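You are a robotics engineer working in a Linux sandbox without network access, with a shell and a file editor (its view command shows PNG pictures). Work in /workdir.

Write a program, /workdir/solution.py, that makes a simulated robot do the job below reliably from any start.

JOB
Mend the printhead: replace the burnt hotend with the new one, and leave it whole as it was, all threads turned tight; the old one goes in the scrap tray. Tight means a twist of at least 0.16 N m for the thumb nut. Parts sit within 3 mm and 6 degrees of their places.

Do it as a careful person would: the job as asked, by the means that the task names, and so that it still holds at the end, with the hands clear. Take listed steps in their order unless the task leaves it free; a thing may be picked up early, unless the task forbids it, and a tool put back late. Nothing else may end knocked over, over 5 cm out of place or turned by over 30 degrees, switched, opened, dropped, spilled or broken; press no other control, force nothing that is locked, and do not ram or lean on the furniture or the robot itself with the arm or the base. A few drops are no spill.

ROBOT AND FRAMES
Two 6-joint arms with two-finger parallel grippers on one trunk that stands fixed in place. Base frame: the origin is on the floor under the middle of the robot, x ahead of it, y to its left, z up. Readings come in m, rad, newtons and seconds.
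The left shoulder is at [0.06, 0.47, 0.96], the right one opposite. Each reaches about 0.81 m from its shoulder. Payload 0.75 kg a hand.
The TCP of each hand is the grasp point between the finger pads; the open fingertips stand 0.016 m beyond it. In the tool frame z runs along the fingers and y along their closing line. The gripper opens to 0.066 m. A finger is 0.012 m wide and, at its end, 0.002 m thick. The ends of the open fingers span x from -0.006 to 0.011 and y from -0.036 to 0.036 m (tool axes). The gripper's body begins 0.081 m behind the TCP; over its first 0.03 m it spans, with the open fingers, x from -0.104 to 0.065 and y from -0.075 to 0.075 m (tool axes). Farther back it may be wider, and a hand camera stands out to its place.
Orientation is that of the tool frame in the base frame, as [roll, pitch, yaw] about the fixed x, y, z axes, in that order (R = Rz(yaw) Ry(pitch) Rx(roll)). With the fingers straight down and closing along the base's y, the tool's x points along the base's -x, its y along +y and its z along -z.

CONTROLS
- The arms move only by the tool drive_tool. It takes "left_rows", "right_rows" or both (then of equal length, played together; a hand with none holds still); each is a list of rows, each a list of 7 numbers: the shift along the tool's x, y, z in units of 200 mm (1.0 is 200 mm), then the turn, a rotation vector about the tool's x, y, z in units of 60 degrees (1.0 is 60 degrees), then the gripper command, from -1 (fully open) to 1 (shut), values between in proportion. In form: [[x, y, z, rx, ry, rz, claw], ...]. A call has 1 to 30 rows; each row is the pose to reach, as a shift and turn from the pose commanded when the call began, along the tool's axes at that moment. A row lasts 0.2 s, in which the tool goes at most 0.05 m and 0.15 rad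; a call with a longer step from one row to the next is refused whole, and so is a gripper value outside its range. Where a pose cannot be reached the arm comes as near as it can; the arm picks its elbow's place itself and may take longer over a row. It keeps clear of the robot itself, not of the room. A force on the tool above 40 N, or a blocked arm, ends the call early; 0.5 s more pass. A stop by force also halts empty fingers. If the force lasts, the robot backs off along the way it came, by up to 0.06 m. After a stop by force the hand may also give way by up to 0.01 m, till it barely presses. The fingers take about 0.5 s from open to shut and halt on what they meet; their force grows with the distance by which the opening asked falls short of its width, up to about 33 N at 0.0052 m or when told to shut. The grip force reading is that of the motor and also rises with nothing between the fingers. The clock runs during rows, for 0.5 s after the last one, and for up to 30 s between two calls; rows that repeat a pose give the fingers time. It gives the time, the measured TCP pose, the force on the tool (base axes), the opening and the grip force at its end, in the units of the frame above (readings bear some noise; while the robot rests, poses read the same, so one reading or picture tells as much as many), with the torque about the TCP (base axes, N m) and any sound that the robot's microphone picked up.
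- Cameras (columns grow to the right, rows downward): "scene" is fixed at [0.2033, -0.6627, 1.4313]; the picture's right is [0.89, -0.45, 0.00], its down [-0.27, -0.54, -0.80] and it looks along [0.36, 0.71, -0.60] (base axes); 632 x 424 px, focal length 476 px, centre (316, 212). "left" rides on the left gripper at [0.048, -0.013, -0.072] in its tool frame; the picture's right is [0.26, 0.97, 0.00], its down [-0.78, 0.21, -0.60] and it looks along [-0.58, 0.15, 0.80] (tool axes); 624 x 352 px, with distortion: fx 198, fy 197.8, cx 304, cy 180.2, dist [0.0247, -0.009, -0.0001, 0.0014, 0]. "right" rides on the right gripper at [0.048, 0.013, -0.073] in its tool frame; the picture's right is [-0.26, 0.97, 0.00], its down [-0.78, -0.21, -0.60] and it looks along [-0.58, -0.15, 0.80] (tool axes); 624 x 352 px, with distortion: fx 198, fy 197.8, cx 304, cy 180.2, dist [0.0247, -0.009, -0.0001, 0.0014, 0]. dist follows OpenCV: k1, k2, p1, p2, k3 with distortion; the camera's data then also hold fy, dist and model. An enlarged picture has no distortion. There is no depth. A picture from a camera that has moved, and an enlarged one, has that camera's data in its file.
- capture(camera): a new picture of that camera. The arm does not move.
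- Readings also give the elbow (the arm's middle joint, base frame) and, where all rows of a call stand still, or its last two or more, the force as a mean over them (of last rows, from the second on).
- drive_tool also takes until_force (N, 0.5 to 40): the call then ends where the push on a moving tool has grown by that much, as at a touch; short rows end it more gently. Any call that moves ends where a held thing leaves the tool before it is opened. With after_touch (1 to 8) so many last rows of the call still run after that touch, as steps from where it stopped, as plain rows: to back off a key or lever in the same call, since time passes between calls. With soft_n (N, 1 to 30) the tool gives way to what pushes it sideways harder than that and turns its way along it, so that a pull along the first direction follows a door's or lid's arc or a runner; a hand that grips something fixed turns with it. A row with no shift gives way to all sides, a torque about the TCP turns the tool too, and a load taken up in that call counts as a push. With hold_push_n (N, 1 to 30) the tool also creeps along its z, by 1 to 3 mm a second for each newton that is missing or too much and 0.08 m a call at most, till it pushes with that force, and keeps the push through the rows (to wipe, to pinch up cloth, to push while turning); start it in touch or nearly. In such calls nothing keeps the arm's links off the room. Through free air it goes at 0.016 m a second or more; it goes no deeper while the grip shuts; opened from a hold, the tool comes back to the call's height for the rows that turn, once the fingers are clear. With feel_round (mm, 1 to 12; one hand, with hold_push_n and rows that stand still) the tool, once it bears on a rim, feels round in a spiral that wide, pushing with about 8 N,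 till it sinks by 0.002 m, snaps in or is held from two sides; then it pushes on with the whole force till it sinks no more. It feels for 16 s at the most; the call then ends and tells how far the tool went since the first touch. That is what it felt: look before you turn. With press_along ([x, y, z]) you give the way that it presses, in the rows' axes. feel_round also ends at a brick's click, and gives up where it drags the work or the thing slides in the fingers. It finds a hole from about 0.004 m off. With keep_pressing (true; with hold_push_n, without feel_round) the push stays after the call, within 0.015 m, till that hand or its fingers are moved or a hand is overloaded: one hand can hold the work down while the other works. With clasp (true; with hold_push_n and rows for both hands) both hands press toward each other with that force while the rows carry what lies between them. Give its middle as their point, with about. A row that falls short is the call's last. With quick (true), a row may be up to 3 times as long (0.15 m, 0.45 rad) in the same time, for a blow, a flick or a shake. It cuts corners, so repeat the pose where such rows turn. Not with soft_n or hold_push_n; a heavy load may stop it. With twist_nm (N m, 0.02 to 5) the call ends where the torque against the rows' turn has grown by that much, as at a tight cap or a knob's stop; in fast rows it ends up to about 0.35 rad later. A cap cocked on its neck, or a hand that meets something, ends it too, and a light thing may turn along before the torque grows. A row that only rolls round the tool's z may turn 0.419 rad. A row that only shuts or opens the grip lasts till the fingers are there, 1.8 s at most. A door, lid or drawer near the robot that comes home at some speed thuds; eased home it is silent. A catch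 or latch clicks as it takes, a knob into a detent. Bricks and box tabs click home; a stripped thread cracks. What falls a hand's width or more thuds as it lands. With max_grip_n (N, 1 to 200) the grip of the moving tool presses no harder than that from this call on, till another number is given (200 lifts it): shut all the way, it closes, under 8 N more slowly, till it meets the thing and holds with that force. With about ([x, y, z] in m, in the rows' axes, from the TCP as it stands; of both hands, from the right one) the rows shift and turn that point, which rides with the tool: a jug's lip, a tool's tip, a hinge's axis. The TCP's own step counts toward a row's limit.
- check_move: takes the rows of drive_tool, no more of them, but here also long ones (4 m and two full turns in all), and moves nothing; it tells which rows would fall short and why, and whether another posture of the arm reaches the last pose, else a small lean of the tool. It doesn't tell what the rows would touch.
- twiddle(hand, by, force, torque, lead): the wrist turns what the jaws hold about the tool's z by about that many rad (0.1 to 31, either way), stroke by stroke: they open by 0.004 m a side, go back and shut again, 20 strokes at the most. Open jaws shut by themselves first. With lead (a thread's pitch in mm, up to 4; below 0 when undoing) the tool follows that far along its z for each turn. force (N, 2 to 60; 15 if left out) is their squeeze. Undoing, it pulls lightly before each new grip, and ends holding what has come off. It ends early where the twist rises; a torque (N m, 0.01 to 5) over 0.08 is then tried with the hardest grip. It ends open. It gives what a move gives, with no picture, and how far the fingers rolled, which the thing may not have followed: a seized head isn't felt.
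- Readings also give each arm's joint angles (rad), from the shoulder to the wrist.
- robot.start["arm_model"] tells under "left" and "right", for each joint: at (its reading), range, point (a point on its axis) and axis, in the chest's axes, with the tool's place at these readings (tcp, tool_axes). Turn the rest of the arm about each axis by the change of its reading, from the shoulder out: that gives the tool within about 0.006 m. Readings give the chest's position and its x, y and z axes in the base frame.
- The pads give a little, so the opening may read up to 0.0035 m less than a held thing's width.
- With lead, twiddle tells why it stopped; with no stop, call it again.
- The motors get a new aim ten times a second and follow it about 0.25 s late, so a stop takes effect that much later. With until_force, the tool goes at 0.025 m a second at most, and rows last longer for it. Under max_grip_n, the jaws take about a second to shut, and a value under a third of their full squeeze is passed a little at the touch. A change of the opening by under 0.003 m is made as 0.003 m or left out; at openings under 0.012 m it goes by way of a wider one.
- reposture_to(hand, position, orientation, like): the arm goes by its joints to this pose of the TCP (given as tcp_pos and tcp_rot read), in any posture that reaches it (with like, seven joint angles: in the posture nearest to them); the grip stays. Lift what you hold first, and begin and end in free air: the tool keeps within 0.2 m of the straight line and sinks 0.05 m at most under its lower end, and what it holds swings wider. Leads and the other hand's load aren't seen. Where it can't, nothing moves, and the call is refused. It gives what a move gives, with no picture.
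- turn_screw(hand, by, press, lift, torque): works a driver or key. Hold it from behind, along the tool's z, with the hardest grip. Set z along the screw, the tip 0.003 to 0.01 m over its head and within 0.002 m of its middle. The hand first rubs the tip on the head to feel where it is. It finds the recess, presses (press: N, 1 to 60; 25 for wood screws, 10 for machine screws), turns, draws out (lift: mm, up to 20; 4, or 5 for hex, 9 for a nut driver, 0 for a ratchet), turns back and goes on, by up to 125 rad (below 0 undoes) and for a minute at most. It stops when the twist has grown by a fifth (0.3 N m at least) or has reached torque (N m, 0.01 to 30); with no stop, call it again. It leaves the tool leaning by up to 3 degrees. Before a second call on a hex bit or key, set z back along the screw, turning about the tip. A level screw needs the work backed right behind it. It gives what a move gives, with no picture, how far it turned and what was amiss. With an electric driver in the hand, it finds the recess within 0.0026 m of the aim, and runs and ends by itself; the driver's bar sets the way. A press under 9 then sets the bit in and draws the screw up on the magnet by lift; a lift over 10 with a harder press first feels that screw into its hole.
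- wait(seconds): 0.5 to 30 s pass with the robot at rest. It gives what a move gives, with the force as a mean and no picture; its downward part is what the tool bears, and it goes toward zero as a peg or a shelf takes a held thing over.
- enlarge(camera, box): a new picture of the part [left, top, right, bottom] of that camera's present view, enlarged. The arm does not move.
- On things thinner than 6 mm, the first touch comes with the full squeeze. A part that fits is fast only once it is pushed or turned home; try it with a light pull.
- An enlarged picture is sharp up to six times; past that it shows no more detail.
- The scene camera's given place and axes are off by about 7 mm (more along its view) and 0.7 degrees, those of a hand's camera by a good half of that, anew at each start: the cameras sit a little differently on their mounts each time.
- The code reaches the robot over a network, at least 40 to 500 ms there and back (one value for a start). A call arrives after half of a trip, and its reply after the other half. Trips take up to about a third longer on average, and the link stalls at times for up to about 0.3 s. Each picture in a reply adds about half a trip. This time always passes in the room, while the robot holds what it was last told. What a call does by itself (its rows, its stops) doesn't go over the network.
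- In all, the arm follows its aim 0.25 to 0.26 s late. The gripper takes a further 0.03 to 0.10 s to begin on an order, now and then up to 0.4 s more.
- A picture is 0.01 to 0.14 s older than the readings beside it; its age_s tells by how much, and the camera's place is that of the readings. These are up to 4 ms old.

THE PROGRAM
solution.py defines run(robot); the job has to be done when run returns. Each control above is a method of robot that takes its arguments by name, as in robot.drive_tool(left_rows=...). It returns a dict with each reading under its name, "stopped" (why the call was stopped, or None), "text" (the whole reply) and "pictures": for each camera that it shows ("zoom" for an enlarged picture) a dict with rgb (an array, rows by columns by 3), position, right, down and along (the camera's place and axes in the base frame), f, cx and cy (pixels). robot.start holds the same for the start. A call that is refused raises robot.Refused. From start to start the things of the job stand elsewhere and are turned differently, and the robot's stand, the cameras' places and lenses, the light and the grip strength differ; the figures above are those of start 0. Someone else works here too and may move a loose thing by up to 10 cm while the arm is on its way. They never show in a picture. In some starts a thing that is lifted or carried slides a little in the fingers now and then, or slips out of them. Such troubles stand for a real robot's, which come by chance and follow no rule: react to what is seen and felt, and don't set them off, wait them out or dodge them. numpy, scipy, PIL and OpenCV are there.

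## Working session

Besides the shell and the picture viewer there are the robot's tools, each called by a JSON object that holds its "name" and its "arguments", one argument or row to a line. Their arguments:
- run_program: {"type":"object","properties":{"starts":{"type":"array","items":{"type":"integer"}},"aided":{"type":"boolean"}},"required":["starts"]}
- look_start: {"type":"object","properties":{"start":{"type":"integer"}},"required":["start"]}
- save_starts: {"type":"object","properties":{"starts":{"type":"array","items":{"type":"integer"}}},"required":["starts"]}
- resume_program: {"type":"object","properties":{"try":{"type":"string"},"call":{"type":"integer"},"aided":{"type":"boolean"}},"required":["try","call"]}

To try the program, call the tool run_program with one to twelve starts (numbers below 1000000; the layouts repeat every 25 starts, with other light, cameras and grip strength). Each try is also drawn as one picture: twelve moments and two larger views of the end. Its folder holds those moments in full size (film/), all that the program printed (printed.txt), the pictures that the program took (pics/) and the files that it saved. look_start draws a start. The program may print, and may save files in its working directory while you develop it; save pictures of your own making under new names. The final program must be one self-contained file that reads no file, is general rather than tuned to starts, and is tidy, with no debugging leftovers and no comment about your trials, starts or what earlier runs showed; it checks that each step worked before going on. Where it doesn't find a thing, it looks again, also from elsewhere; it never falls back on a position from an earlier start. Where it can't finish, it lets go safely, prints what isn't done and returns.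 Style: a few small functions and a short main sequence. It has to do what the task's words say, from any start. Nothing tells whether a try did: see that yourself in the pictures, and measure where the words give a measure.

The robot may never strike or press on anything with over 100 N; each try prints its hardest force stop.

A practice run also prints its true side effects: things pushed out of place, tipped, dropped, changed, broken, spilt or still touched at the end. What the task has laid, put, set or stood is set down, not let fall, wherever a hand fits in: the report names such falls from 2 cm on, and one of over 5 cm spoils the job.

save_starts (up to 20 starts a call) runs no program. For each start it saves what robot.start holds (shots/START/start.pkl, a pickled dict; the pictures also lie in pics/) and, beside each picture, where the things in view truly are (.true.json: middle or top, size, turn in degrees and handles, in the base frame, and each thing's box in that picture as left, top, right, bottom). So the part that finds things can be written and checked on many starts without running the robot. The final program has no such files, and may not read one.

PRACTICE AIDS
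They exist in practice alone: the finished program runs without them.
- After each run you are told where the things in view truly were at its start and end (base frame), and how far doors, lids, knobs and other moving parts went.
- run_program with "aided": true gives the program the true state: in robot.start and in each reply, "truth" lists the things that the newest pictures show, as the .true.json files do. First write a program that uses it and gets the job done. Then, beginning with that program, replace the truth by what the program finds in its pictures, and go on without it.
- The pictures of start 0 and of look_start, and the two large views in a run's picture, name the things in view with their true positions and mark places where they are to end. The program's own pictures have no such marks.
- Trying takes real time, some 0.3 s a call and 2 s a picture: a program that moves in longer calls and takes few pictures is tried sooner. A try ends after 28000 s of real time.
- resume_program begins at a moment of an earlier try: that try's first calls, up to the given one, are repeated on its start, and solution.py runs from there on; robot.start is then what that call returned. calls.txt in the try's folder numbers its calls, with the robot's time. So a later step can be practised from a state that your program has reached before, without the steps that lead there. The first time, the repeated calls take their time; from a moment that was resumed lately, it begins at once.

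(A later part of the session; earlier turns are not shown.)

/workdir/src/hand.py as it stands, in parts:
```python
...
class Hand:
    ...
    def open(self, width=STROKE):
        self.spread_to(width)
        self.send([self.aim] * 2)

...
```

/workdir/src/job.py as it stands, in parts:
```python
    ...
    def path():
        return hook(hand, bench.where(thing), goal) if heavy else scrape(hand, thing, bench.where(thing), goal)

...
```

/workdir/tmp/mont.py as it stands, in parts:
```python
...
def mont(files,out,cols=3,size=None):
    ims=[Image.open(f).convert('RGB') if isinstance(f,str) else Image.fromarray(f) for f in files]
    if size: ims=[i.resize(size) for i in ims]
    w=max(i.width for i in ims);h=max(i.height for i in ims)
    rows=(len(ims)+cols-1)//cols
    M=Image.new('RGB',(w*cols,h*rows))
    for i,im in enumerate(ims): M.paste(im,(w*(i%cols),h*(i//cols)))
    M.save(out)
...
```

```bash
cd /workdir; cat src/hand.py src/parts.py
```

```text
# ---------------------------------------------------------------- moving a hand

class Trouble(Exception):
    """A step did not work."""


class Stopped(Trouble):
    """The controller ended a move early."""


class Missing(Trouble):
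    """A full search did not turn a thing up."""


def pointing(azimuth, tilt=0.0):
    """Tool axes with the fingers down, leaning by tilt towards the azimuth in which the camera looks."""
    return rot((0, 0, azimuth)) @ rot((0, -tilt, 0)) @ np.diag([-1.0, 1, -1])


def off_wall(T):
    """Tool pose T, shifted as far as it takes to keep the hand off the wall."""
    return pose((0, min(0, WALL - apply(T, BULK)[:, 1].max()), 0)) @ T


class Hand:
    """One arm with its gripper and camera. Poses are true ones, as far as the belief knows them."""

    WORKING = np.array([0, 0.65, 1.25, 0, 1.2, 0])      # a posture for work on the bench
    PLAY = np.array([3.5, 21, 7, 4, 6, 5]) * 1e-3      # a moving joint trails its aim by this much, rad
    SAG = np.array([0, -15, 4, 0, -3, 0]) * 1e-3
    WANDER = 2.5e-3                                     # joint error that changes with posture, rad
    LEAST = np.array([-9, -9, 0.33, -9, 0.08, -9])      # keeps elbow and wrist from going straight
    SLACK = np.array([10, 2, 15, 60, 14, 20]) * 1e-2    # a plan keeps this far from the joints' ends
    STIFFNESS = np.array([175, 175, 175, 45, 45, 45])   # N m per rad
    HOVER = 0.01                                        # rad of the shoulder joint, about 5 mm
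    STROKE = 0.066

    def __init__(self, robot, side, belief):
        self.robot, self.side, self.belief = robot, side, belief
        self.chain = Chain(robot.start['arm_model'][side], np.array(robot.start['chest position']))
        self.shoulder = self.chain.point[0]
        self.offset, self.wander, self.mount = [(side, k) for k in ('offset', 'wander', 'mount')]
        camera = robot.start['pictures'][side]
        self.lens = Picture(camera)
        self.q, self.claw, self.held, self.held_at, self.snapped = self.chain.q0, -1.0, None, None, False
        self.skew = np.zeros(6)                         # from the tool's pose as read to that in the pictures' data
        J = self.chain.forward(self.WORKING)[1][:3] / (4 * MM)      # joint errors turn the tool, but hardly shift it
        belief.set(self.offset, np.zeros(6), np.linalg.inv(J.T @ J + np.diag(np.repeat([0.03, 0.05], 3) ** -2)))
        belief.set(self.wander, np.zeros(6), np.eye(6) * self.WANDER ** 2)
        self.read(robot.start)
        self.given_mount = inv(self.chain.forward(self.q)[0]) @ self.lens.given
        belief.set(self.mount, self.given_mount, spread(6, 0.4))
        self.sag, self.play, self.aim = self.SAG.copy(), self.PLAY.copy(), self.q.copy()

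    def read(self, reply):
        self.reply = reply
        self.snapped |= 'snap' in reply.get('text', '')
        self.opening = reply[self.side + '_opening']
        self.reading = pose(reply[self.side + '_tcp_pos'], Rotation.from_euler('xyz', reply[self.side + '_tcp_rot']).as_matrix())
        self.note(moved(self.reading, self.skew), np.array(reply[self.side + '_joint angles'])[self.chain.index])

    def note(self, reading, near):
        q = self.chain.inverse(reading, near)
        q = near if q is None else q
        travel = np.abs(q - self.q)
        keep = np.exp(-travel / 0.1)
        self.belief.value[self.wander] = self.belief[self.wander] * keep
        self.belief.fade(self.wander, keep, np.diag(self.WANDER ** 2 * (1 - keep ** 2) + 6e-4 ** 2))
        self.belief.loosen(self.offset, np.diag(travel * [1, 1, 1, 1, 1, 0.02]) * 3e-3 ** 2)
        self.q = q

    @property
    def error(self):
        return self.belief[self.offset] + self.belief[self.wander]

    @property
    def tool(self):
        return self.chain.forward(self.q + self.error)[0]

    @property
    def camera(self):
        return self.tool @ self.belief[self.mount]

    @property
    def grip(self):
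        """Pose of the held thing in the tool's frame."""
        return self.belief[self.mount] @ self.held_at

    @property
    def asked(self):
        """The opening that the fingers are told to take."""
        return (1 - self.claw) / 2 * self.STROKE

    @property
    def load(self):
        return self.tool @ self.grip

    def joints_for(self, T, slack=0.0):
        """Motor angles, elbow up and within their ranges, that put the tool at T; else None."""
        wrist = apply(T, (0, 0, -0.2)) - self.chain.point[1]
        if norm(wrist) > 0.605:
            return None
        q = np.r_[np.arctan2(wrist[1], wrist[0]) * self.chain.axis[0, 2], self.WORKING[1:]]
        q[5] = rotvec(self.chain.forward(q)[0][:3, :3].T @ T[:3, :3])[2] * self.roll_sense
        q = self.chain.inverse(T, q)
        if q is None:
            return None
        if np.sin(q[4]) < 0:
            q = q * [1, 1, 1, 1, -1, 1] + [0, 0, 0, np.pi, 0, np.pi]
        q = (q - self.error + np.pi) % (2 * np.pi) - np.pi
        low, high = self.chain.limits.T
        return q if np.all((q > np.maximum(low, self.LEAST) + slack) & (q < high - 0.005 - slack)) else None

    def reaches(self, T):
        return self.joints_for(T, self.SLACK) is not None

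    @property
    def roll_sense(self):
        return np.sign(self.chain.axis[5] @ self.chain.tool[:3, 2])

    def send(self, aims, **options):
        """Drive through a list of joint aims, in steps that the controller allows."""
        path, last = [], self.chain.forward(self.aim)[0]
        aims = np.minimum(aims, self.chain.limits[:, 1] - 0.01)
        for a, b in zip([self.aim, *aims], aims):
            T = self.chain.forward(b)[0]
            d = gap(last, T)
            n = int(max(norm(d[:3]) / 0.045, norm(d[3:]) / 0.14)) + 1
            path += [a + (b - a) * k / n for k in range(1, n + 1)]
            last = T
        while path:
            origin, rows = inv(self.chain.forward(self.aim)[0]), []
            for q in path[:30]:
                D = origin @ self.chain.forward(q)[0]
                if rows and (np.abs(q - self.aim).max() > 2.6):
                    break
                rows.append([*map(float, D[:3, 3] / 0.2), *map(float, rotvec(D[:3, :3]) / (60 * DEG)), self.claw])
            self.aim, path = path[len(rows) - 1], path[len(rows):]
            self.drive(rows, **options)

    def drive(self, rows, **options):
        try:
            self.read(self.robot.drive_tool(**{self.side + '_rows': rows}, **options))
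        except self.robot.Refused as refusal:
            self.aim = self.q.copy()
            raise Trouble(refusal) from None
        stopped = self.reply['stopped'] or ('out of reach' in self.reply['text'] and 'out of reach')
        if stopped:
            self.aim = self.q.copy()
            raise Stopped(stopped)

    def roll(self, to, step=0.41, **options):
        """Set the fingers, then turn the last joint alone to this angle."""
        turn, arm = (to - self.aim[5]) * self.roll_sense, self.aim[:5]
        self.aim = np.r_[arm, to]
        try:
            self.drive([[0, 0, 0, 0, 0, float(a / (60 * DEG)), self.claw]
                        for a in np.linspace(0, turn, int(abs(turn) / step) + 2)], **options)
        finally:
            self.aim = np.r_[arm, self.aim[5]]

    def follow(self, joints, free=True):
        """Run through motor angles, taking up each joint's play on the way and easing it at the end."""
        at, ways, way = self.q.copy(), [], np.zeros(6)
        for q in joints:
            go = np.abs(q - at) > 3e-4
            way, at = np.where(go, np.sign(q - at), way), np.where(go, q, at)
            ways.append(way)
        aims = [q + self.sag + w * self.play for q, w in zip([self.q, *joints], [ways[0], *ways])]
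        start = self.q
        self.send(aims + [aims[-1]] * 2 + [joints[-1] + self.sag])
        if free:
            short = np.clip(joints[-1] - self.q, -0.015, 0.015) * np.abs(way)
            far = np.abs(joints[-1] - start) > 0.05
            self.sag += short * np.where(far, 0.5, 0.25)
            self.play = np.clip(self.play + 0.12 * short * way, 0.4 * self.PLAY, 1.4 * self.PLAY)

    def move(self, *targets, pace=0.03, free=True, dodge=lambda T: T):
        """Take the tool along straight lines through the targets, pace metres a row; dodge may bend the way."""
        joints, q0, T0 = [], self.q, self.tool
        for T in targets:
            q1 = self.joints_for(T)
            if q1 is None:
                raise Trouble(f'the {self.side} hand cannot reach {np.round(T[:3, 3], 3)}')
            d = gap(T0, T)
            n = int(max(norm(d[:3]) / pace, norm(d[3:]) / 0.13, abs(q1[5] - q0[5]) / 0.13)) + 1
            for t in np.arange(1, n + 1) / n:
                q = q0 + (q1 - q0) * t + self.error
                on_line = pose(T0[:3, 3] + d[:3] * t, self.chain.forward(q)[0][:3, :3])
                line = self.chain.inverse(dodge(on_line) if norm(d[:2]) > 5 * MM or norm(d[3:]) > 0.1 else on_line, q)
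                joints.append((q if line is None else line) - self.error)
            q0, T0 = q1, T
        self.follow(joints, free)

    def steps_to(self, T, point):
        """Joint steps that take a point of the tool to where it is in T, and how each joint shifts that point.

        The jerky wrist joints rest if they can."""
        q = self.joints_for(T)
        step = np.zeros(6) if q is None else q - self.q
        step[3:] *= np.abs(step[3:]) > (0.015, 0.02, 0.007)
        F, J = self.chain.forward(self.q + self.error)
        J = (lever(F[:3, :3] @ point) @ J)[:3]
        step[:3] = np.linalg.solve(J[:, :3], apply(T, point) - apply(F, point) - J[:, 3:] @ step[3:])
        return step, J

    def trim(self, T, within):
        """Correct small misses of T at the fingertips; the longer that takes, the more is let pass."""
        for count in range(9):
            step, J = self.steps_to(T, (0, 0, TIP))
            if norm(J @ step * [1, 1, 0.5]) < within + 0.25 * MM * count and (count > 2 or not step[3:].any()):
                return
            self.follow([self.q + step])

    def line_up(self, T, point):
        """Hover so that a dip of the shoulder joint alone takes a point of the tool to where it is in T."""
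        for count in range(11):
            step, J = self.steps_to(T, point)
            step[1] = 0 if self.HOVER / 2 < step[1] < 2.5 * self.HOVER else step[1] - self.HOVER
            sideways = norm((J - np.outer(J[:, 1], J[2] / J[2, 1])).T) * np.abs(step)
            if norm(sideways) < (0.5 + 0.06 * count) * MM and not step[1] and not step[3:].any():
                return True
            step[:3] *= (sideways[:3] > 0.25 * MM) | (np.arange(3) == 1)
            self.follow([self.q + step])
        return False

    def dip(self, T, point, depth):
        """Lower the point this far below its place in T, by the shoulder joint alone; gives how deep it got."""
        step, J = self.steps_to(T, point)
        rest, down = self.aim, np.eye(6)[1]
        start = self.q[1] + self.sag[1] + self.play[1] - rest[1]
        self.send([rest + down * (start + (step[1] - depth / J[2, 1]) * t) for t in (0, 0.35, 0.7, 1, 1)])
        return (apply(T, point) - apply(self.tool, point))[2]

    def bearing(self, force):
        """What has to be added to the aims for the tool to bear straight down with this force."""
        return -force * self.chain.forward(self.q)[1][2] / self.STIFFNESS

    def jiggle(self):
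        """Bear down lightly and wobble, so that a part that has caught on its guides slips in."""
        base = self.q + self.sag + self.bearing(5) + (0, self.play[1] + 0.006, 0, 0, 0, 0)
        phase = np.arange(16) * 2 * np.pi / 5
        wobble = np.c_[6 * np.sin(phase), 0 * phase, 9 * np.cos(phase), 0 * phase, 0 * phase, 20 * np.sin(1.5 * phase)]
        self.send([*(base + wobble * 1e-3), base])

    def press(self, force):
        """Bear straight down with about this force, then ease off."""
        self.send([self.q + self.sag + self.bearing(force * share) for share in (0.3, 0.6, 0.8, 1, 1, 1, 1, 0.4, 0, 0)])

    def spread_to(self, width):
        """The fingers go to this opening with the next move."""
        self.claw, self.held = float(1 - 2 * min(width, self.STROKE) / self.STROKE), None

    def open(self, width=STROKE):
        self.spread_to(width)
        self.send([self.aim] * 2)

    def shut(self, force=30):
        self.claw = 1.0
        self.send([self.aim] * 2, max_grip_n=force)

    def hold(self, thing, grasp):
        """Note that the thing is now between the fingers; grasp is the tool's pose in its frame."""
        self.held, self.held_at = thing, inv(grasp @ self.belief[self.mount])

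    def grips(self, thing):
        return (thing.width - 5) * MM < self.opening < (53 if thing.model is HOTEND else thing.width + 2) * MM

    def shape(self, T, opening=None):
        """The hand's solids with the tool at T."""
        return [(PALM, T)] + [(model, T @ A) for model, A in self.fingers(opening)]

    def rise(self, dz, pace=0.015):
        self.move(raised(self.tool, dz), pace=pace, free=False)

    # ------------------------------------------------------------ its camera

    def photo(self, points=None, margin=12):
        """A picture enlarged round these points of the room, or the whole view."""
        size = self.lens.size
        low, high = np.zeros(2), size
        if points is not None:
            px = np.clip(self.lens.project(apply(inv(self.camera), points)), 0, size)
            low, high = px.min(0) - margin, px.max(0) + margin
        span = size * np.clip(((high - low) / size).max(), 0.22, 1)
        corner = np.clip((low + high - span) / 2, 0, size - span)
        box = [int(v) for v in np.r_[corner, corner + span]]
        picture = Picture(self.robot.enlarge(camera=self.side, box=box)['pictures']['zoom'])
        tool = picture.given @ inv(self.given_mount)
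        self.skew += 0.35 * (gap(self.reading, tool) - self.skew)
        self.note(tool, self.q)
        return picture

    def fingers(self, opening=None):
        return [(model, pose((0, side * (opening or self.opening) / 2, 0))) for side, model in FINGERS.items()]

    def on_plane(self, picture, px, z):
        """Where the rays through these pixels meet the height z."""
        C = self.camera
        rays = picture.ray(px) @ C[:3, :3].T
        return C[:3, 3] + rays * (z - C[2, 3]) / np.minimum(rays[..., 2:], -0.05)

    def in_front(self, load=True):
        """The fingers, and what they hold, as things that hide others from the camera."""
        parts = self.fingers() + ([(self.held.model, self.grip)] if self.held and load else [])
        return [(model, inv(self.belief[self.mount]) @ A, 0.8 * MM) for model, A in parts]

    def effects(self, T, key=None):
        """How the belief's entries shift pose T in the camera's frame; without key, T rides on the tool."""
        F, J = self.chain.forward(self.q + self.error)
        C = self.camera
        to_camera = both(C[:3, :3].T)
        effects = {self.mount: -to_camera @ lever(T[:3, 3] - C[:3, 3]) @ both(F[:3, :3])}
        if key is not None:
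            arm = -to_camera @ lever(T[:3, 3] - F[:3, 3]) @ J
            effects.update({key: to_camera, self.offset: arm, self.wander: arm})
        return effects

    def calibrate(self):
        """Find where the camera sits on the hand, from the outline of the fingertips."""
        picture = self.photo(apply(self.tool, [(8, 40, 16), (8, -40, 16), (-10, 0, -10)] * np.array(MM)), 30)
        effects, prior = self.effects(self.tool), inv(self.belief[self.mount])
        rough = max((picture.fit(self.fingers(), pose(shift) @ prior, prior, spread(100, 0.4), (), 48)
                     for shift in itertools.product(*np.outer((5, 5, 12), (0, MM, -MM)))), key=lambda fit: fit[2])
        T, cov, match = picture.locate(self.fingers(), prior, self.belief.link(effects)[1], start=rough[0])
        if match > 0.9:
            self.belief.learn(effects, gap(prior, T), cov)
        return match > 0.9

    def check_load(self):
        """Measure how the held thing sits in the fingers."""
        if not self.grips(self.held):
            raise Trouble(f'the {self.held.name} has slipped out')
        model = self.held.model
        picture = self.photo(apply(self.load, model.corners), 18)
        R = both(self.belief[self.mount][:3, :3].T)
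        fits = []
        for shift, turn in [((1.5, 0.4, 1), (0.7, 2, 0.7)), ((5, 1, 4), (2, 10, 2)), ((5, 3, 4), (10, 12, 12))]:
            cov = R @ spread(np.array(shift), np.array(turn)) @ R.T
            T, _, match = picture.locate([(model, pose())], self.held_at, cov, self.in_front(load=False))
            fits.append((match - 0.07 * len(fits), match, T))
            if match > 0.85:
                break
        _, match, T = max(fits, key=lambda fit: fit[0])
        if match > 0.7:
            self.held_at = T


# ---------------------------------------------------------------- the things of the job

BENCH = 0.74                                    # height of the bench top
MAT_TOP = BENCH + 8 * MM
WALL = 0.625                                    # the hands keep to this side of the wall at the bench's left end
STUDS = [(20, 20), (-20, -20)]                  # on the stand, mm; x runs from the duct to the extruder
HOLES = STUDS + [(20, -20), (-20, 20)]
TIP = 16 * MM                                   # the fingertips stand this far beyond the TCP
PAD = 3 * MM                                    # and their middle this far along the tool's x
PITCH, THREAD = 0.8 * MM, 4.8 * MM              # of the studs; a nut is free this far over its seat
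SWING = 2.8                                     # on a nut, the wrist rolls from this angle to its opposite
TWIST = 0.27                                    # N m read at the wrist, friction included, for a tight nut
RAKE = 30 * MM                                  # how far a thing is dragged at a time
HOOK = 58 * MM                                  # the opening with which the stand is dragged
HANDOVER = np.array([0.46, 0.06])               # both hands reach the bench about here
ANY_WAY = rot(np.outer(np.arange(0, 360, 20) * DEG, (0, 0, 1)))


def finger(side):
    blade = [(x, side * y, z) for z, xs, ys in [(16, (-1.85, 8.1), (0, 1.65)), (-39, (-21.55, 18.9), (5.4, 26.15))]
             for x in xs for y in ys]
    model = Model([np.array(blade)], shades=[slab(56, 26, 1, -66, -33, (0, side * 18), n=2)])
    model.crease[:] = False
    model.length *= model.points[:, 2] > -0.024
    return model


def plate(width, height, *loops):
    holes = [circle(2.75, height, at, 12) for at in HOLES]
    return Model([slab(width, width, 5.1, 0, height)], holes + [circle(r, z, n=40) for r, z in loops])


def bracket(u, v):
    """The two walls, each with a lead-in, of one corner of the hotend's cradle."""
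    section = [(0, 20), (3.1, 20), (0, 30), (1.1, 32), (3.1, 32)]
    return [np.array([(u * a, v * (12.4 + d), z) for a in (9, 17.5) for d, z in section]),
            np.array([(u * (14.4 + d), v * b, z) for b in (8.5, 12.4) for d, z in section])]


def lying(solid):
    """Lays a solid of the hotend along its axis."""
    return solid[:, [2, 0, 1]] + (0, 0, 12)


FINGERS = {side: finger(side) for side in (1, -1)}
STAND = Model(
    [slab(159.8, 99.9, 8.1, 4.5, 18, (10, 0), top=4), slab(135.5, 67.3, 4.7, 18, 20, (12, 0)),
     slab(42, 42, 5.2, 20, 46.2, (53, 0), n=2)]
    + [slab(41.7, 12.6, 3.5, 46.2, 56.2, (53, v), top=2, n=3) for v in (14.5, -14.5)]
    + [rod(r, z0, z1, at, 12) for at in STUDS for r, z0, z1 in [(4.8, 20, 44), (2.5, 44, 84)]]
    + [rod(3, 20, 26.8, (-39, v), 12) for v in (19.75, -19.75)]
    + [wall for u in (1, -1) for v in (1, -1) for wall in bracket(u, v)],
    [circle(3.2, 56.2, (53 + u, v), 10) for u in (16.1, -16.1) for v in (16.1, -16.1)])
NUT = Model([rod(12, 3, 13), rod(6, 0, 3, n=16)], [circle(2.75, 13, n=12)], pitch=1.0, rough=0.45)
COLLAR = Model([rod(6, 13, 16, n=16)], pitch=0.6)                 # of a nut that lies upside down
GUARD = plate(54, 8, (21.9, 8))
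FAN = plate(49.9, 15, (8.9, 14.2))
CLAMP = plate(53.9, 8, (10.45, 8))
DUCT = Model([slab(17.7, 51.9, 2.6, 24.1, 31, top=2.1, n=3)]
             + [slab(18, 12.5, 0.05, 0, 23.5, (0, v), n=2) for v in (19.65, -19.65)])
HOTEND = Model(
    [lying(slab(23.4, 23.4, 0.05, u - 0.95, u + 0.95, n=2)) for u in np.arange(-3, 4) * 4.33]
    + [lying(rod(r, u0, u1, n=16)) for r, u0, u1 in [(7, 14, 17), (5, 17, 22), (7, 22, 26), (2.6, -20, -14)]]
    + [lying(slab(19.8, 20, 1.1, -30.9, -20, n=2))], shades=[lying(rod(4, -40, 14, n=8))])
TRAY = Model([slab(106, 96, 9.6, 3, 30)], [outline(100, 90, 6.6, 30)], hollow=True,
             shades=[slab(*size, 1, 0, 30, side * np.array(at), n=2)
                     for side in (1, -1) for size, at in [((3, 96), (51.5, 0)), ((106, 3), (0, 46.5))]])
HEAP = Model([slab(140, 64, 1, 20, 70, (10, 0), n=2)])          # where a fallen part may lie on the stand
PALM = Model([slab(170, 150, 20, -130, -81, (-20, 0), n=3), slab(34, 60, 5, -100, -60, (48, 0), n=2)], pitch=2.5)
BULK = np.vstack([slab(170, 150, 40, -170, -81, (-20, 0)), rod(50, -250, -170)]) * MM       # of hand and wrist

COLOURS = {                                     # from a pixel's share of white, and how it stands out
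    'red': lambda r, g, b, odd: (r > 2.8 * g) & (r > 2.4 * b) & (r > 0.15),
    'orange': lambda r, g, b, odd: (r > 1.8 * b) & (g > 1.2 * b) & (r > 0.25) & (g < 0.65 * r),
    'yellow': lambda r, g, b, odd: (r > 1.8 * b) & (g > 1.2 * b) & (r > 0.25) & (g > 0.65 * r),
    'teal': lambda r, g, b, odd: (g > 1.9 * r) & (g > 0.87 * b) & (g > 0.15),
    'blue': lambda r, g, b, odd: (b > 1.45 * r) & (b > 1.15 * g) & (b > 0.2),
    'white': lambda r, g, b, odd: b > 0.5,
    'dull': lambda r, g, b, odd: (odd > 0.2) & (b < 1.45 * r) & (r < 1.8 * b) & (r < 0.6),
    'shiny': lambda r, g, b, odd: (cv2.medianBlur(np.uint8(odd > 0.17), 7) > 0) & (r < 1.8 * b),
}


@dataclass(eq=False)
class Thing:
    name: str
    model: Model
    colour: str                 # of the patch by which it is spotted
    patch: tuple                # middle of that patch, mm
    turns: int = 1              # how many times it looks the same in a full turn; 0 if round
    seat: tuple = None          # its place on the stand, mm
    width: float = 0            # between the fingers, mm
    hold: tuple = None          # where the fingertips go, mm
    rise: float = 0             # height over the bench, mm, at which its foot is free of the stand's guides
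    tumble: float = 0           # up to this tilt, in degrees, it can be told how it lies
    on_stand: np.ndarray = None     # its pose on the stand while it is there
    known: bool = False         # whether its pose on the bench is known

    @property
    def home(self):
        return pose(np.array(self.seat) * MM)

    @property
    def height(self):
        return self.model.corners[:, 2].max()

    @property
    def radius(self):
        return norm(self.model.corners[:, :2]).max()

    def alike(self, T, last):
        """Of the poses that look like T, the nearest to the last one; if round, the one with x uppermost."""
        count = self.turns or 72
        poses = [T @ planar(0, 0, 0, 2 * np.pi * k / count) for k in range(count)]
        return max(poses, key=lambda A: np.sum(A[:3, :3] * last[:3, :3]) if self.turns else A[2, 0])
```

```bash
cd /workdir; cut -c1-220 runs/047_start105/calls.txt | grep -n -i -E "left the tool|held thing" | head; sed -n 1,6p runs/047_start105/calls.txt | cut -c1-300; ls runs/047_start105 runs/047_start105/film; ls runs/047_start105/pics | head -5
```

```text
1 4.9 s drive_tool
2 5.0 s enlarge
3 8.5 s drive_tool
4 8.7 s enlarge
5 8.9 s enlarge
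6 13.4 s drive_tool
runs/047_start105:
calls.txt
film
film.png
pics
printed.txt
solution.py

runs/047_start105/film:
00_0s.png
01_58s.png
02_130s.png
03_207s.png
04_350s.png
05_544s.png
06_744s.png
07_966s.png
08_1194s.png
09_1471s.png
10_1820s.png
11_2144s.png
000_left.json
000_left.png
000_right.json
000_right.png
000_scene.json
```

```bash
cd /workdir; awk '{printf "%s:%s:%s ", $1,$2,substr($4,1,1)} END{print ""}' runs/047_start105/calls.txt | fold -w 220 | sed -n 18,60p; ls runs/047_start105/pics | grep png | tr '\n' ' ' | fold -w 220; cat tmp/mont.py
```

```text
60.7:d 326:662.4:d 327:666.6:d 328:666.8:e 329:667.0:e 330:668.9:d 331:670.1:d 332:672.3:d 333:672.4:e 334:675.7:d 335:675.8:e 336:677.8:d 337:678.0:e 338:680.1:d 339:681.4:d 340:683.3:d 341:683.4:e 342:687.5:d 343:687.6
:e 344:687.9:e 345:690.9:d 346:691.1:e 347:691.3:e 348:693.8:d 349:694.0:e 350:694.2:e 351:696.0:d 352:697.7:d 353:699.5:d 354:701.2:d 355:702.9:d 356:704.6:d 357:706.2:d 358:706.4:e 359:706.6:e 360:709.2:d 361:711.8:d 3
62:714.5:d 363:715.8:d 364:717.9:d 365:718.1:e 366:722.6:d 367:722.7:e 368:724.7:d 369:724.9:e 370:726.8:d 371:728.7:d 372:730.4:d 373:732.0:d 374:733.7:d 375:735.6:d 376:735.7:e 377:740.4:d 378:740.6:e 379:740.9:e 380:7
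42.7:d 381:744.4:d 382:746.0:d 383:747.7:d 384:749.4:d 385:751.1:d 386:752.7:d 387:752.9:e 388:753.1:e 389:756.3:d 390:757.6:d 391:759.9:d 392:760.1:e 393:763.3:d 394:763.4:e 395:765.5:d 396:765.7:e 397:767.7:d 398:769.3
:d 399:771.0:d 400:772.8:d 401:774.6:d 402:774.8:e 403:778.6:d 404:778.8:e 405:779.0:e 406:780.9:d 407:782.5:d 408:784.3:d 409:785.9:d 410:790.0:d 411:790.2:e 412:790.4:e 413:793.1:d 414:794.1:d 415:796.2:d 416:796.4:e 4
17:799.6:d 418:799.7:e 419:801.7:d 420:801.9:e 421:803.9:d 422:805.6:d 423:806.9:d 424:808.8:d 425:809.0:e 426:813.0:d 427:813.1:e 428:813.4:e 429:815.2:d 430:816.8:d 431:818.5:d 432:820.2:d 433:820.3:e 434:820.6:e 435:8
22.6:d 436:823.9:d 437:826.0:d 438:826.2:e 439:829.4:d 440:829.5:e 441:831.5:d 442:831.6:e 443:833.6:d 444:835.2:d 445:837.2:d 446:838.9:d 447:840.6:d 448:841.8:d 449:843.7:d 450:843.9:e 451:848.4:d 452:848.5:e 453:848.8
:e 454:850.7:d 455:852.4:d 456:854.1:d 457:855.8:d 458:857.5:d 459:859.1:d 460:860.8:d 461:862.5:d 462:862.6:e 463:862.9:e 464:864.8:d 465:866.1:d 466:868.0:d 467:868.2:e 468:870.4:d 469:870.5:e 470:872.6:d 471:872.8:e 4
72:874.9:d 473:876.5:d 474:878.2:d 475:879.8:d 476:880.0:e 477:885.1:d 478:888.9:d 479:889.1:e 480:896.6:d 481:900.5:d 482:900.6:e 483:908.0:d 484:911.8:d 485:912.0:e 486:913.9:d 487:915.5:d 488:917.2:d 489:922.1:d 490:9
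26.0:d 491:926.1:e 492:928.1:d 493:929.8:d 494:931.5:d 495:936.3:d 496:940.3:d 497:940.4:e 498:947.6:d 499:951.5:d 500:951.7:e 501:953.6:d 502:961.5:d 503:963.6:d 504:963.8:e 505:965.2:d 506:966.3:d 507:967.4:d 508:968.4
:d 509:969.5:d 510:970.5:d 511:971.6:d 512:972.6:d 513:973.7:d 514:974.7:d 515:975.8:d 516:976.8:d 517:978.1:d 518:982.9:d 519:983.0:e 520:988.3:d 521:991.2:d 522:991.3:e 523:993.3:d 524:993.5:e 525:995.2:d 526:996.9:d 5
27:998.5:d 528:1000.4:d 529:1002.1:d 530:1003.4:d 531:1005.2:d 532:1005.4:e 533:1011.5:d 534:1013.8:d 535:1013.9:e 536:1014.1:e 537:1016.0:d 538:1017.6:d 539:1017.8:e 540:1018.0:e 541:1019.8:d 542:1021.1:d 543:1023.0:d 5
44:1023.1:e 545:1025.5:d 546:1027.0:d 547:1028.2:d 548:1029.3:d 549:1033.7:d 550:1033.8:e 551:1038.4:d 552:1038.6:e 553:1040.6:d 554:1040.8:e 555:1042.9:d 556:1044.5:d 557:1046.2:d 558:1047.8:d 559:1048.0:e 560:1055.6:d 
561:1059.9:d 562:1060.0:e 563:1062.9:d 564:1064.5:d 565:1066.2:d 566:1074.3:d 567:1078.2:d 568:1078.3:e 569:1081.1:d 570:1082.8:d 571:1084.5:d 572:1091.5:d 573:1095.4:d 574:1095.5:e 575:1098.3:d 576:1105.6:d 577:1109.4:d
 578:1109.6:e 579:1112.3:d 580:1114.0:d 581:1115.7:d 582:1123.6:d 583:1127.4:d 584:1127.6:e 585:1130.3:d 586:1132.0:d 587:1139.0:d 588:1142.9:d 589:1143.0:e 590:1145.8:d 591:1147.5:d 592:1149.1:d 593:1156.2:d 594:1160.0:
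d 595:1160.2:e 596:1162.9:d 597:1170.0:d 598:1173.8:d 599:1174.0:e 600:1176.8:d 601:1178.4:d 602:1180.1:d 603:1187.2:d 604:1191.0:d 605:1191.3:e 606:1194.1:d 607:1195.8:d 608:1203.0:d 609:1206.8:d 610:1207.0:e 611:1215.5
:d 612:1219.4:d 613:1219.5:e 614:1228.3:d 615:1232.1:d 616:1232.3:e 617:1240.6:d 618:1244.5:d 619:1244.7:e 620:1247.7:d 621:1249.4:d 622:1251.0:d 623:1258.1:d 624:1259.3:d 625:1261.6:d 626:1263.1:d 627:1264.2:d 628:1265.
3:d 629:1270.4:d 630:1274.6:d 631:1274.8:e 632:1276.9:d 633:1277.0:e 634:1280.0:d 635:1281.6:d 636:1283.8:d 637:1283.9:e 638:1292.5:d 639:1296.3:d 640:1296.5:e 641:1299.2:d 642:1306.7:d 643:1310.3:d 644:1310.5:e 645:1318
.6:d 646:1322.5:d 647:1322.7:e 648:1325.4:d 649:1327.0:d 650:1328.7:d 651:1336.1:d 652:1340.0:d 653:1340.2:e 654:1348.7:d 655:1352.6:d 656:1352.8:e 657:1361.0:d 658:1364.8:d 659:1365.0:e 660:1367.8:d 661:1374.9:d 662:137
8.7:d 663:1378.9:e 664:1381.7:d 665:1383.4:d 666:1390.9:d 667:1394.8:d 668:1395.0:e 669:1397.7:d 670:1405.2:d 671:1409.1:d 672:1409.3:e 673:1412.0:d 674:1419.1:d 675:1422.9:d 676:1423.1:e 677:1426.1:d 678:1433.2:d 679:14
37.0:d 680:1437.1:e 681:1445.3:d 682:1449.2:d 683:1449.3:e 684:1452.1:d 685:1459.1:d 686:1463.0:d 687:1463.2:e 688:1471.3:d 689:1472.4:d 690:1474.5:d 691:1475.8:d 692:1476.8:d 693:1477.9:d 694:1483.0:d 695:1487.3:d 696:1
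487.4:e 697:1490.3:d 698:1490.5:e 699:1493.4:d 700:1495.1:d 701:1496.7:d 702:1498.4:d 703:1500.6:d 704:1500.8:e 705:1503.5:d 706:1510.6:d 707:1514.4:d 708:1514.6:e 709:1517.3:d 710:1524.4:d 711:1528.3:d 712:1528.4:e 713:
1531.2:d 714:1538.3:d 715:1542.1:d 716:1542.3:e 717:1545.1:d 718:1546.8:d 719:1548.4:d 720:1555.5:d 721:1559.1:d 722:1559.3:e 723:1567.9:d 724:1571.8:d 725:1572.0:e 726:1580.1:d 727:1584.0:d 728:1584.2:e 729:1586.9:d 730
:1594.0:d 731:1597.9:d 732:1598.0:e 733:1606.1:d 734:1610.0:d 735:1610.1:e 736:1618.5:d 737:1622.4:d 738:1622.5:e 739:1625.3:d 740:1626.9:d 741:1634.6:d 742:1638.5:d 743:1638.7:e 744:1641.5:d 745:1643.1:d 746:1644.8:d 74
7:1652.2:d 748:1655.9:d 749:1656.1:e 750:1658.8:d 751:1660.5:d 752:1667.6:d 753:1671.5:d 754:1671.7:e 755:1674.4:d 756:1681.5:d 757:1685.3:d 758:1685.5:e 759:1688.2:d 760:1689.9:d 761:1691.5:d 762:1698.6:d 763:1699.9:d 7
64:1702.1:d 765:1703.4:d 766:1704.4:d 767:1705.5:d 768:1710.6:d 769:1714.8:d 770:1715.0:e 771:1717.9:d 772:1718.1:e 773:1720.8:d 774:1722.4:d 775:1724.3:d 776:1726.0:d 777:1727.6:d 778:1729.7:d 779:1729.8:e 780:1738.3:d 
781:1742.2:d 782:1742.3:e 783:1750.9:d 784:1754.8:d 785:1754.9:e 786:1757.8:d 787:1765.2:d 788:1769.1:d 789:1769.2:e 790:1777.4:d 791:1781.3:d 792:1781.5:e 793:1789.8:d 794:1793.7:d 795:1793.8:e 796:1796.6:d 797:1803.7:d
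 798:1807.6:d 799:1807.7:e 800:1815.9:d 801:1819.7:d 802:1819.8:e 803:1822.7:d 804:1824.3:d 805:1831.4:d 806:1835.2:d 807:1835.4:e 808:1843.8:d 809:1847.6:d 810:1847.8:e 811:1856.0:d 812:1859.8:d 813:1860.0:e 814:1868.2:
d 815:1872.1:d 816:1872.2:e 817:1880.4:d 818:1884.3:d 819:1884.5:e 820:1887.3:d 821:1888.9:d 822:1896.0:d 823:1899.8:d 824:1900.0:e 825:1902.8:d 826:1910.1:d 827:1911.3:d 828:1913.4:d 829:1914.7:d 830:1915.7:d 831:1916.9
:d 832:1922.0:d 833:1926.2:d 834:1926.4:e 835:1928.5:d 836:1928.7:e 837:1931.3:d 838:1933.1:d 839:1935.0:d 840:1936.6:d 841:1938.3:d 842:1938.4:e 843:1946.7:d 844:1950.7:d 845:1950.8:e 846:1953.9:d 847:1960.9:d 848:1964.
8:d 849:1965.0:e 850:1967.7:d 851:1975.2:d 852:1979.0:d 853:1979.2:e 854:1981.9:d 855:1989.0:d 856:1992.8:d 857:1993.0:e 858:1995.8:d 859:2003.3:d 860:2007.2:d 861:2007.3:e 862:2015.5:d 863:2019.4:d 864:2019.5:e 865:2022
.3:d 866:2024.0:d 867:2031.0:d 868:2034.9:d 869:2035.1:e 870:2043.3:d 871:2047.1:d 872:2047.3:e 873:2050.0:d 874:2051.8:d 875:2058.8:d 876:2062.9:d 877:2063.1:e 878:2065.8:d 879:2072.9:d 880:2076.6:d 881:2076.8:e 882:207
9.5:d 883:2081.1:d 884:2088.2:d 885:2092.1:d 886:2092.2:e 887:2094.9:d 888:2102.0:d 889:2105.9:d 890:2106.0:e 891:2114.8:d 892:2118.7:d 893:2118.8:e 894:2121.5:d 895:2128.8:d 896:2130.0:d 897:2132.1:d 898:2133.4:d 899:21
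34.4:d 900:2135.7:d 901:2140.7:d 902:2142.4:d 903:2144.1:d 
000_left.png 000_right.png 000_scene.png 002_zoom.png 005_zoom.png 006_zoom.png 009_zoom.png 012_zoom.png 016_zoom.png 018_zoom.png 019_zoom.png 022_zoom.png 025_zoom.png 029_zoom.png 030_zoom.png 031_zoom.png 032_zoom.p
ng 034_zoom.png 037_zoom.png 039_zoom.png 044_zoom.png 048_zoom.png 052_zoom.png 056_zoom.png 060_zoom.png 064_zoom.png 068_zoom.png 077_zoom.png 083_zoom.png 093_zoom.png 094_zoom.png 096_zoom.png 101_zoom.png 103_zoom.
png 105_zoom.png 112_zoom.png 116_zoom.png 120_zoom.png 126_zoom.png 131_zoom.png 137_zoom.png 141_zoom.png 148_zoom.png 149_zoom.png 156_zoom.png 159_zoom.png 160_zoom.png 162_zoom.png 163_zoom.png 165_zoom.png 167_zoom
.png 168_zoom.png 170_zoom.png 171_zoom.png 174_zoom.png 175_zoom.png 176_zoom.png 178_zoom.png 180_zoom.png 181_zoom.png 182_zoom.png 185_zoom.png 187_zoom.png 190_zoom.png 192_zoom.png 197_zoom.png 199_zoom.png 204_zoo
m.png 207_zoom.png 209_zoom.png 213_zoom.png 214_zoom.png 217_zoom.png 221_zoom.png 223_zoom.png 225_zoom.png 230_zoom.png 231_zoom.png 234_zoom.png 238_zoom.png 240_zoom.png 242_zoom.png 247_zoom.png 248_zoom.png 251_zo
om.png 255_zoom.png 257_zoom.png 259_zoom.png 266_zoom.png 267_zoom.png 270_zoom.png 274_zoom.png 276_zoom.png 278_zoom.png 283_zoom.png 284_zoom.png 286_zoom.png 291_zoom.png 294_zoom.png 295_zoom.png 297_zoom.png 299_z
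oom.png 311_zoom.png 313_zoom.png 315_zoom.png 320_zoom.png 322_zoom.png 325_zoom.png 327_zoom.png 334_zoom.png 337_zoom.png 341_zoom.png 344_zoom.png 346_zoom.png 353_zoom.png 355_zoom.png 356_zoom.png 358_zoom.png 359_
zoom.png 371_zoom.png 372_zoom.png 377_zoom.png 379_zoom.png 381_zoom.png 385_zoom.png 387_zoom.png 388_zoom.png 390_zoom.png 391_zoom.png 393_zoom.png 394_zoom.png 403_zoom.png 404_zoom.png 410_zoom.png 412_zoom.png 414
_zoom.png 421_zoom.png 423_zoom.png 424_zoom.png 433_zoom.png 434_zoom.png 438_zoom.png 440_zoom.png 442_zoom.png 448_zoom.png 450_zoom.png 451_zoom.png 458_zoom.png 459_zoom.png 463_zoom.png 465_zoom.png 467_zoom.png 47
2_zoom.png 474_zoom.png 475_zoom.png 480_zoom.png 481_zoom.png 486_zoom.png 488_zoom.png 490_zoom.png 498_zoom.png 500_zoom.png 501_zoom.png 510_zoom.png 511_zoom.png 515_zoom.png 518_zoom.png 520_zoom.png 525_zoom.png 5
28_zoom.png 531_zoom.png 534_zoom.png 541_zoom.png 547_zoom.png 550_zoom.png 554_zoom.png 570_zoom.png 573_zoom.png 575_zoom.png 583_zoom.png 586_zoom.png 587_zoom.png 591_zoom.png 592_zoom.png 596_zoom.png 602_zoom.png 
604_zoom.png 606_zoom.png 611_zoom.png 614_zoom.png 621_zoom.png 627_zoom.png 631_zoom.png 637_zoom.png 643_zoom.png 649_zoom.png 653_zoom.png 659_zoom.png 665_zoom.png 668_zoom.png 671_zoom.png 674_zoom.png 687_zoom.png
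 689_zoom.png 693_zoom.png 696_zoom.png 700_zoom.png 703_zoom.png 710_zoom.png 713_zoom.png 716_zoom.png 720_zoom.png 725_zoom.png 730_zoom.png 734_zoom.png 738_zoom.png 741_zoom.png 745_zoom.png 755_zoom.png 757_zoom.pn
g 763_zoom.png 767_zoom.png 771_zoom.png 775_zoom.png 782_zoom.png 785_zoom.png 788_zoom.png 792_zoom.png 795_zoom.png 798_zoom.png 804_zoom.png 810_zoom.png 815_zoom.png 819_zoom.png 831_zoom.png 833_zoom.png 841_zoom.p
ng 844_zoom.png 847_zoom.png 851_zoom.png 854_zoom.png 857_zoom.png 861_zoom.png 865_zoom.png 870_zoom.png 873_zoom.png 876_zoom.png 879_zoom.png 882_zoom.png 887_zoom.png 898_zoom.png 900_zoom.png 906_zoom.png 909_zoom.
png 913_zoom.png 917_zoom.png 921_zoom.png 925_zoom.png 929_zoom.png 934_zoom.png 937_zoom.png 942_zoom.png 946_zoom.png 951_zoom.png 955_zoom.png 958_zoom.png import sys
from PIL import Image
def mont(files,out,cols=3,size=None):
    ims=[Image.open(f).convert('RGB') if isinstance(f,str) else Image.fromarray(f) for f in files]
    if size: ims=[i.resize(size) for i in ims]
    w=max(i.width for i in ims);h=max(i.height for i in ims)
    rows=(len(ims)+cols-1)//cols
    M=Image.new('RGB',(w*cols,h*rows))
    for i,im in enumerate(ims): M.paste(im,(w*(i%cols),h*(i//cols)))
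    M.save(out)
if __name__=='__main__':
    mont(sys.argv[3:],sys.argv[1],int(sys.argv[2]))
```

View /workdir/runs/047_start105/film.png

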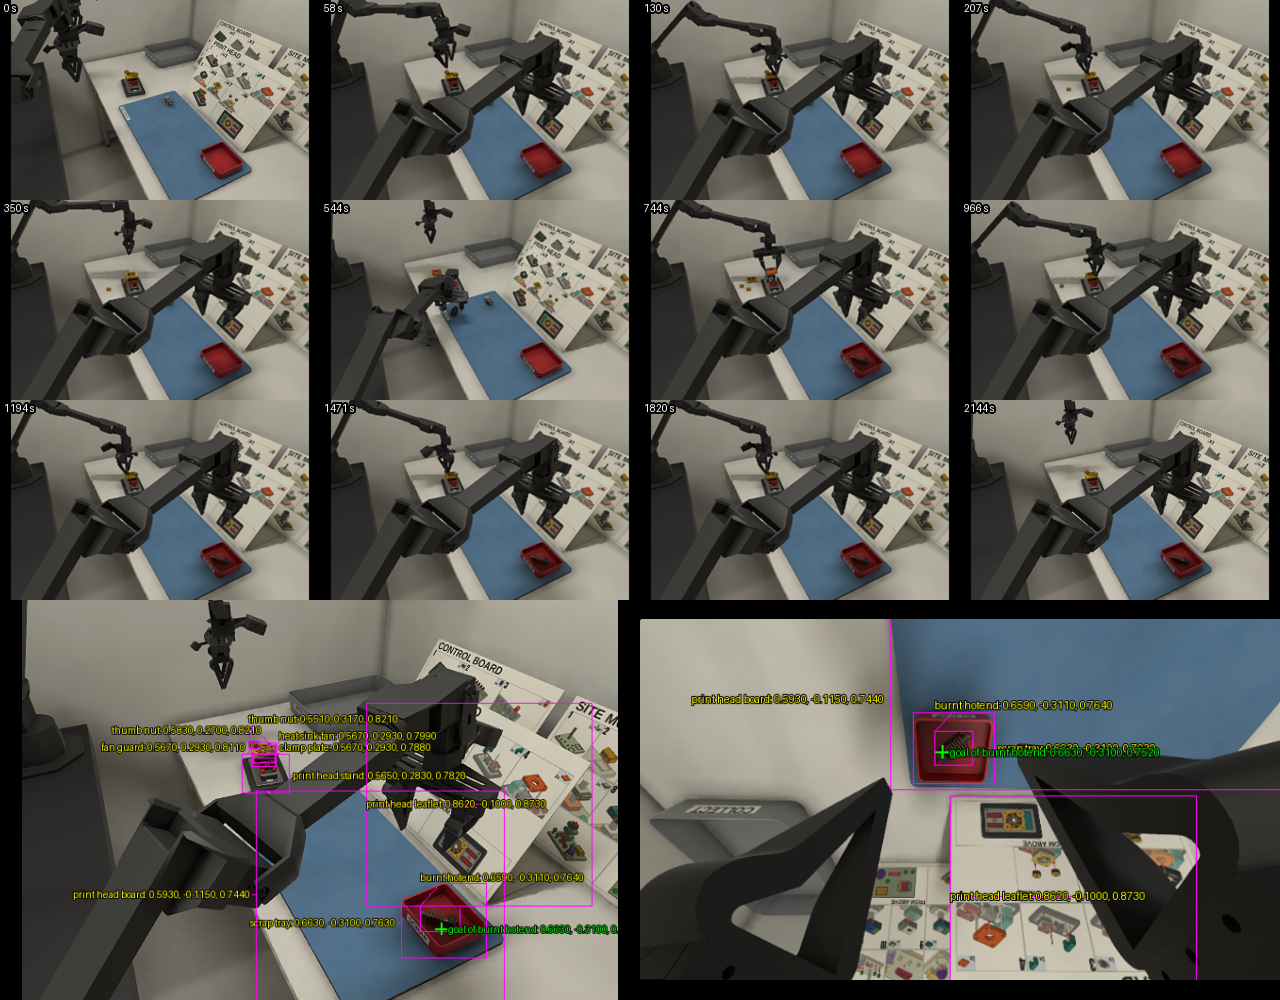

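```bash
cd /workdir; P=runs/047_start105/pics; python3 - <<'E'
import sys; sys.path.insert(0,'tmp')
from mont import mont
from PIL import Image, ImageDraw
import numpy as np
ns=[570,573,575,583,586,587,591,592,596,602,604,606,611,614,621,627,687,689,693,958]
ims=[]
for n in ns:
    im=Image.open(f'runs/047_start105/pics/{n}_zoom.png').convert('RGB').resize((400,226)); ImageDraw.Draw(im).text((4,4),str(n),fill=(255,0,0)); ims.append(np.array(im))
mont(ims,'tmp/a.png',4)
E
```

```text
(no output)
```

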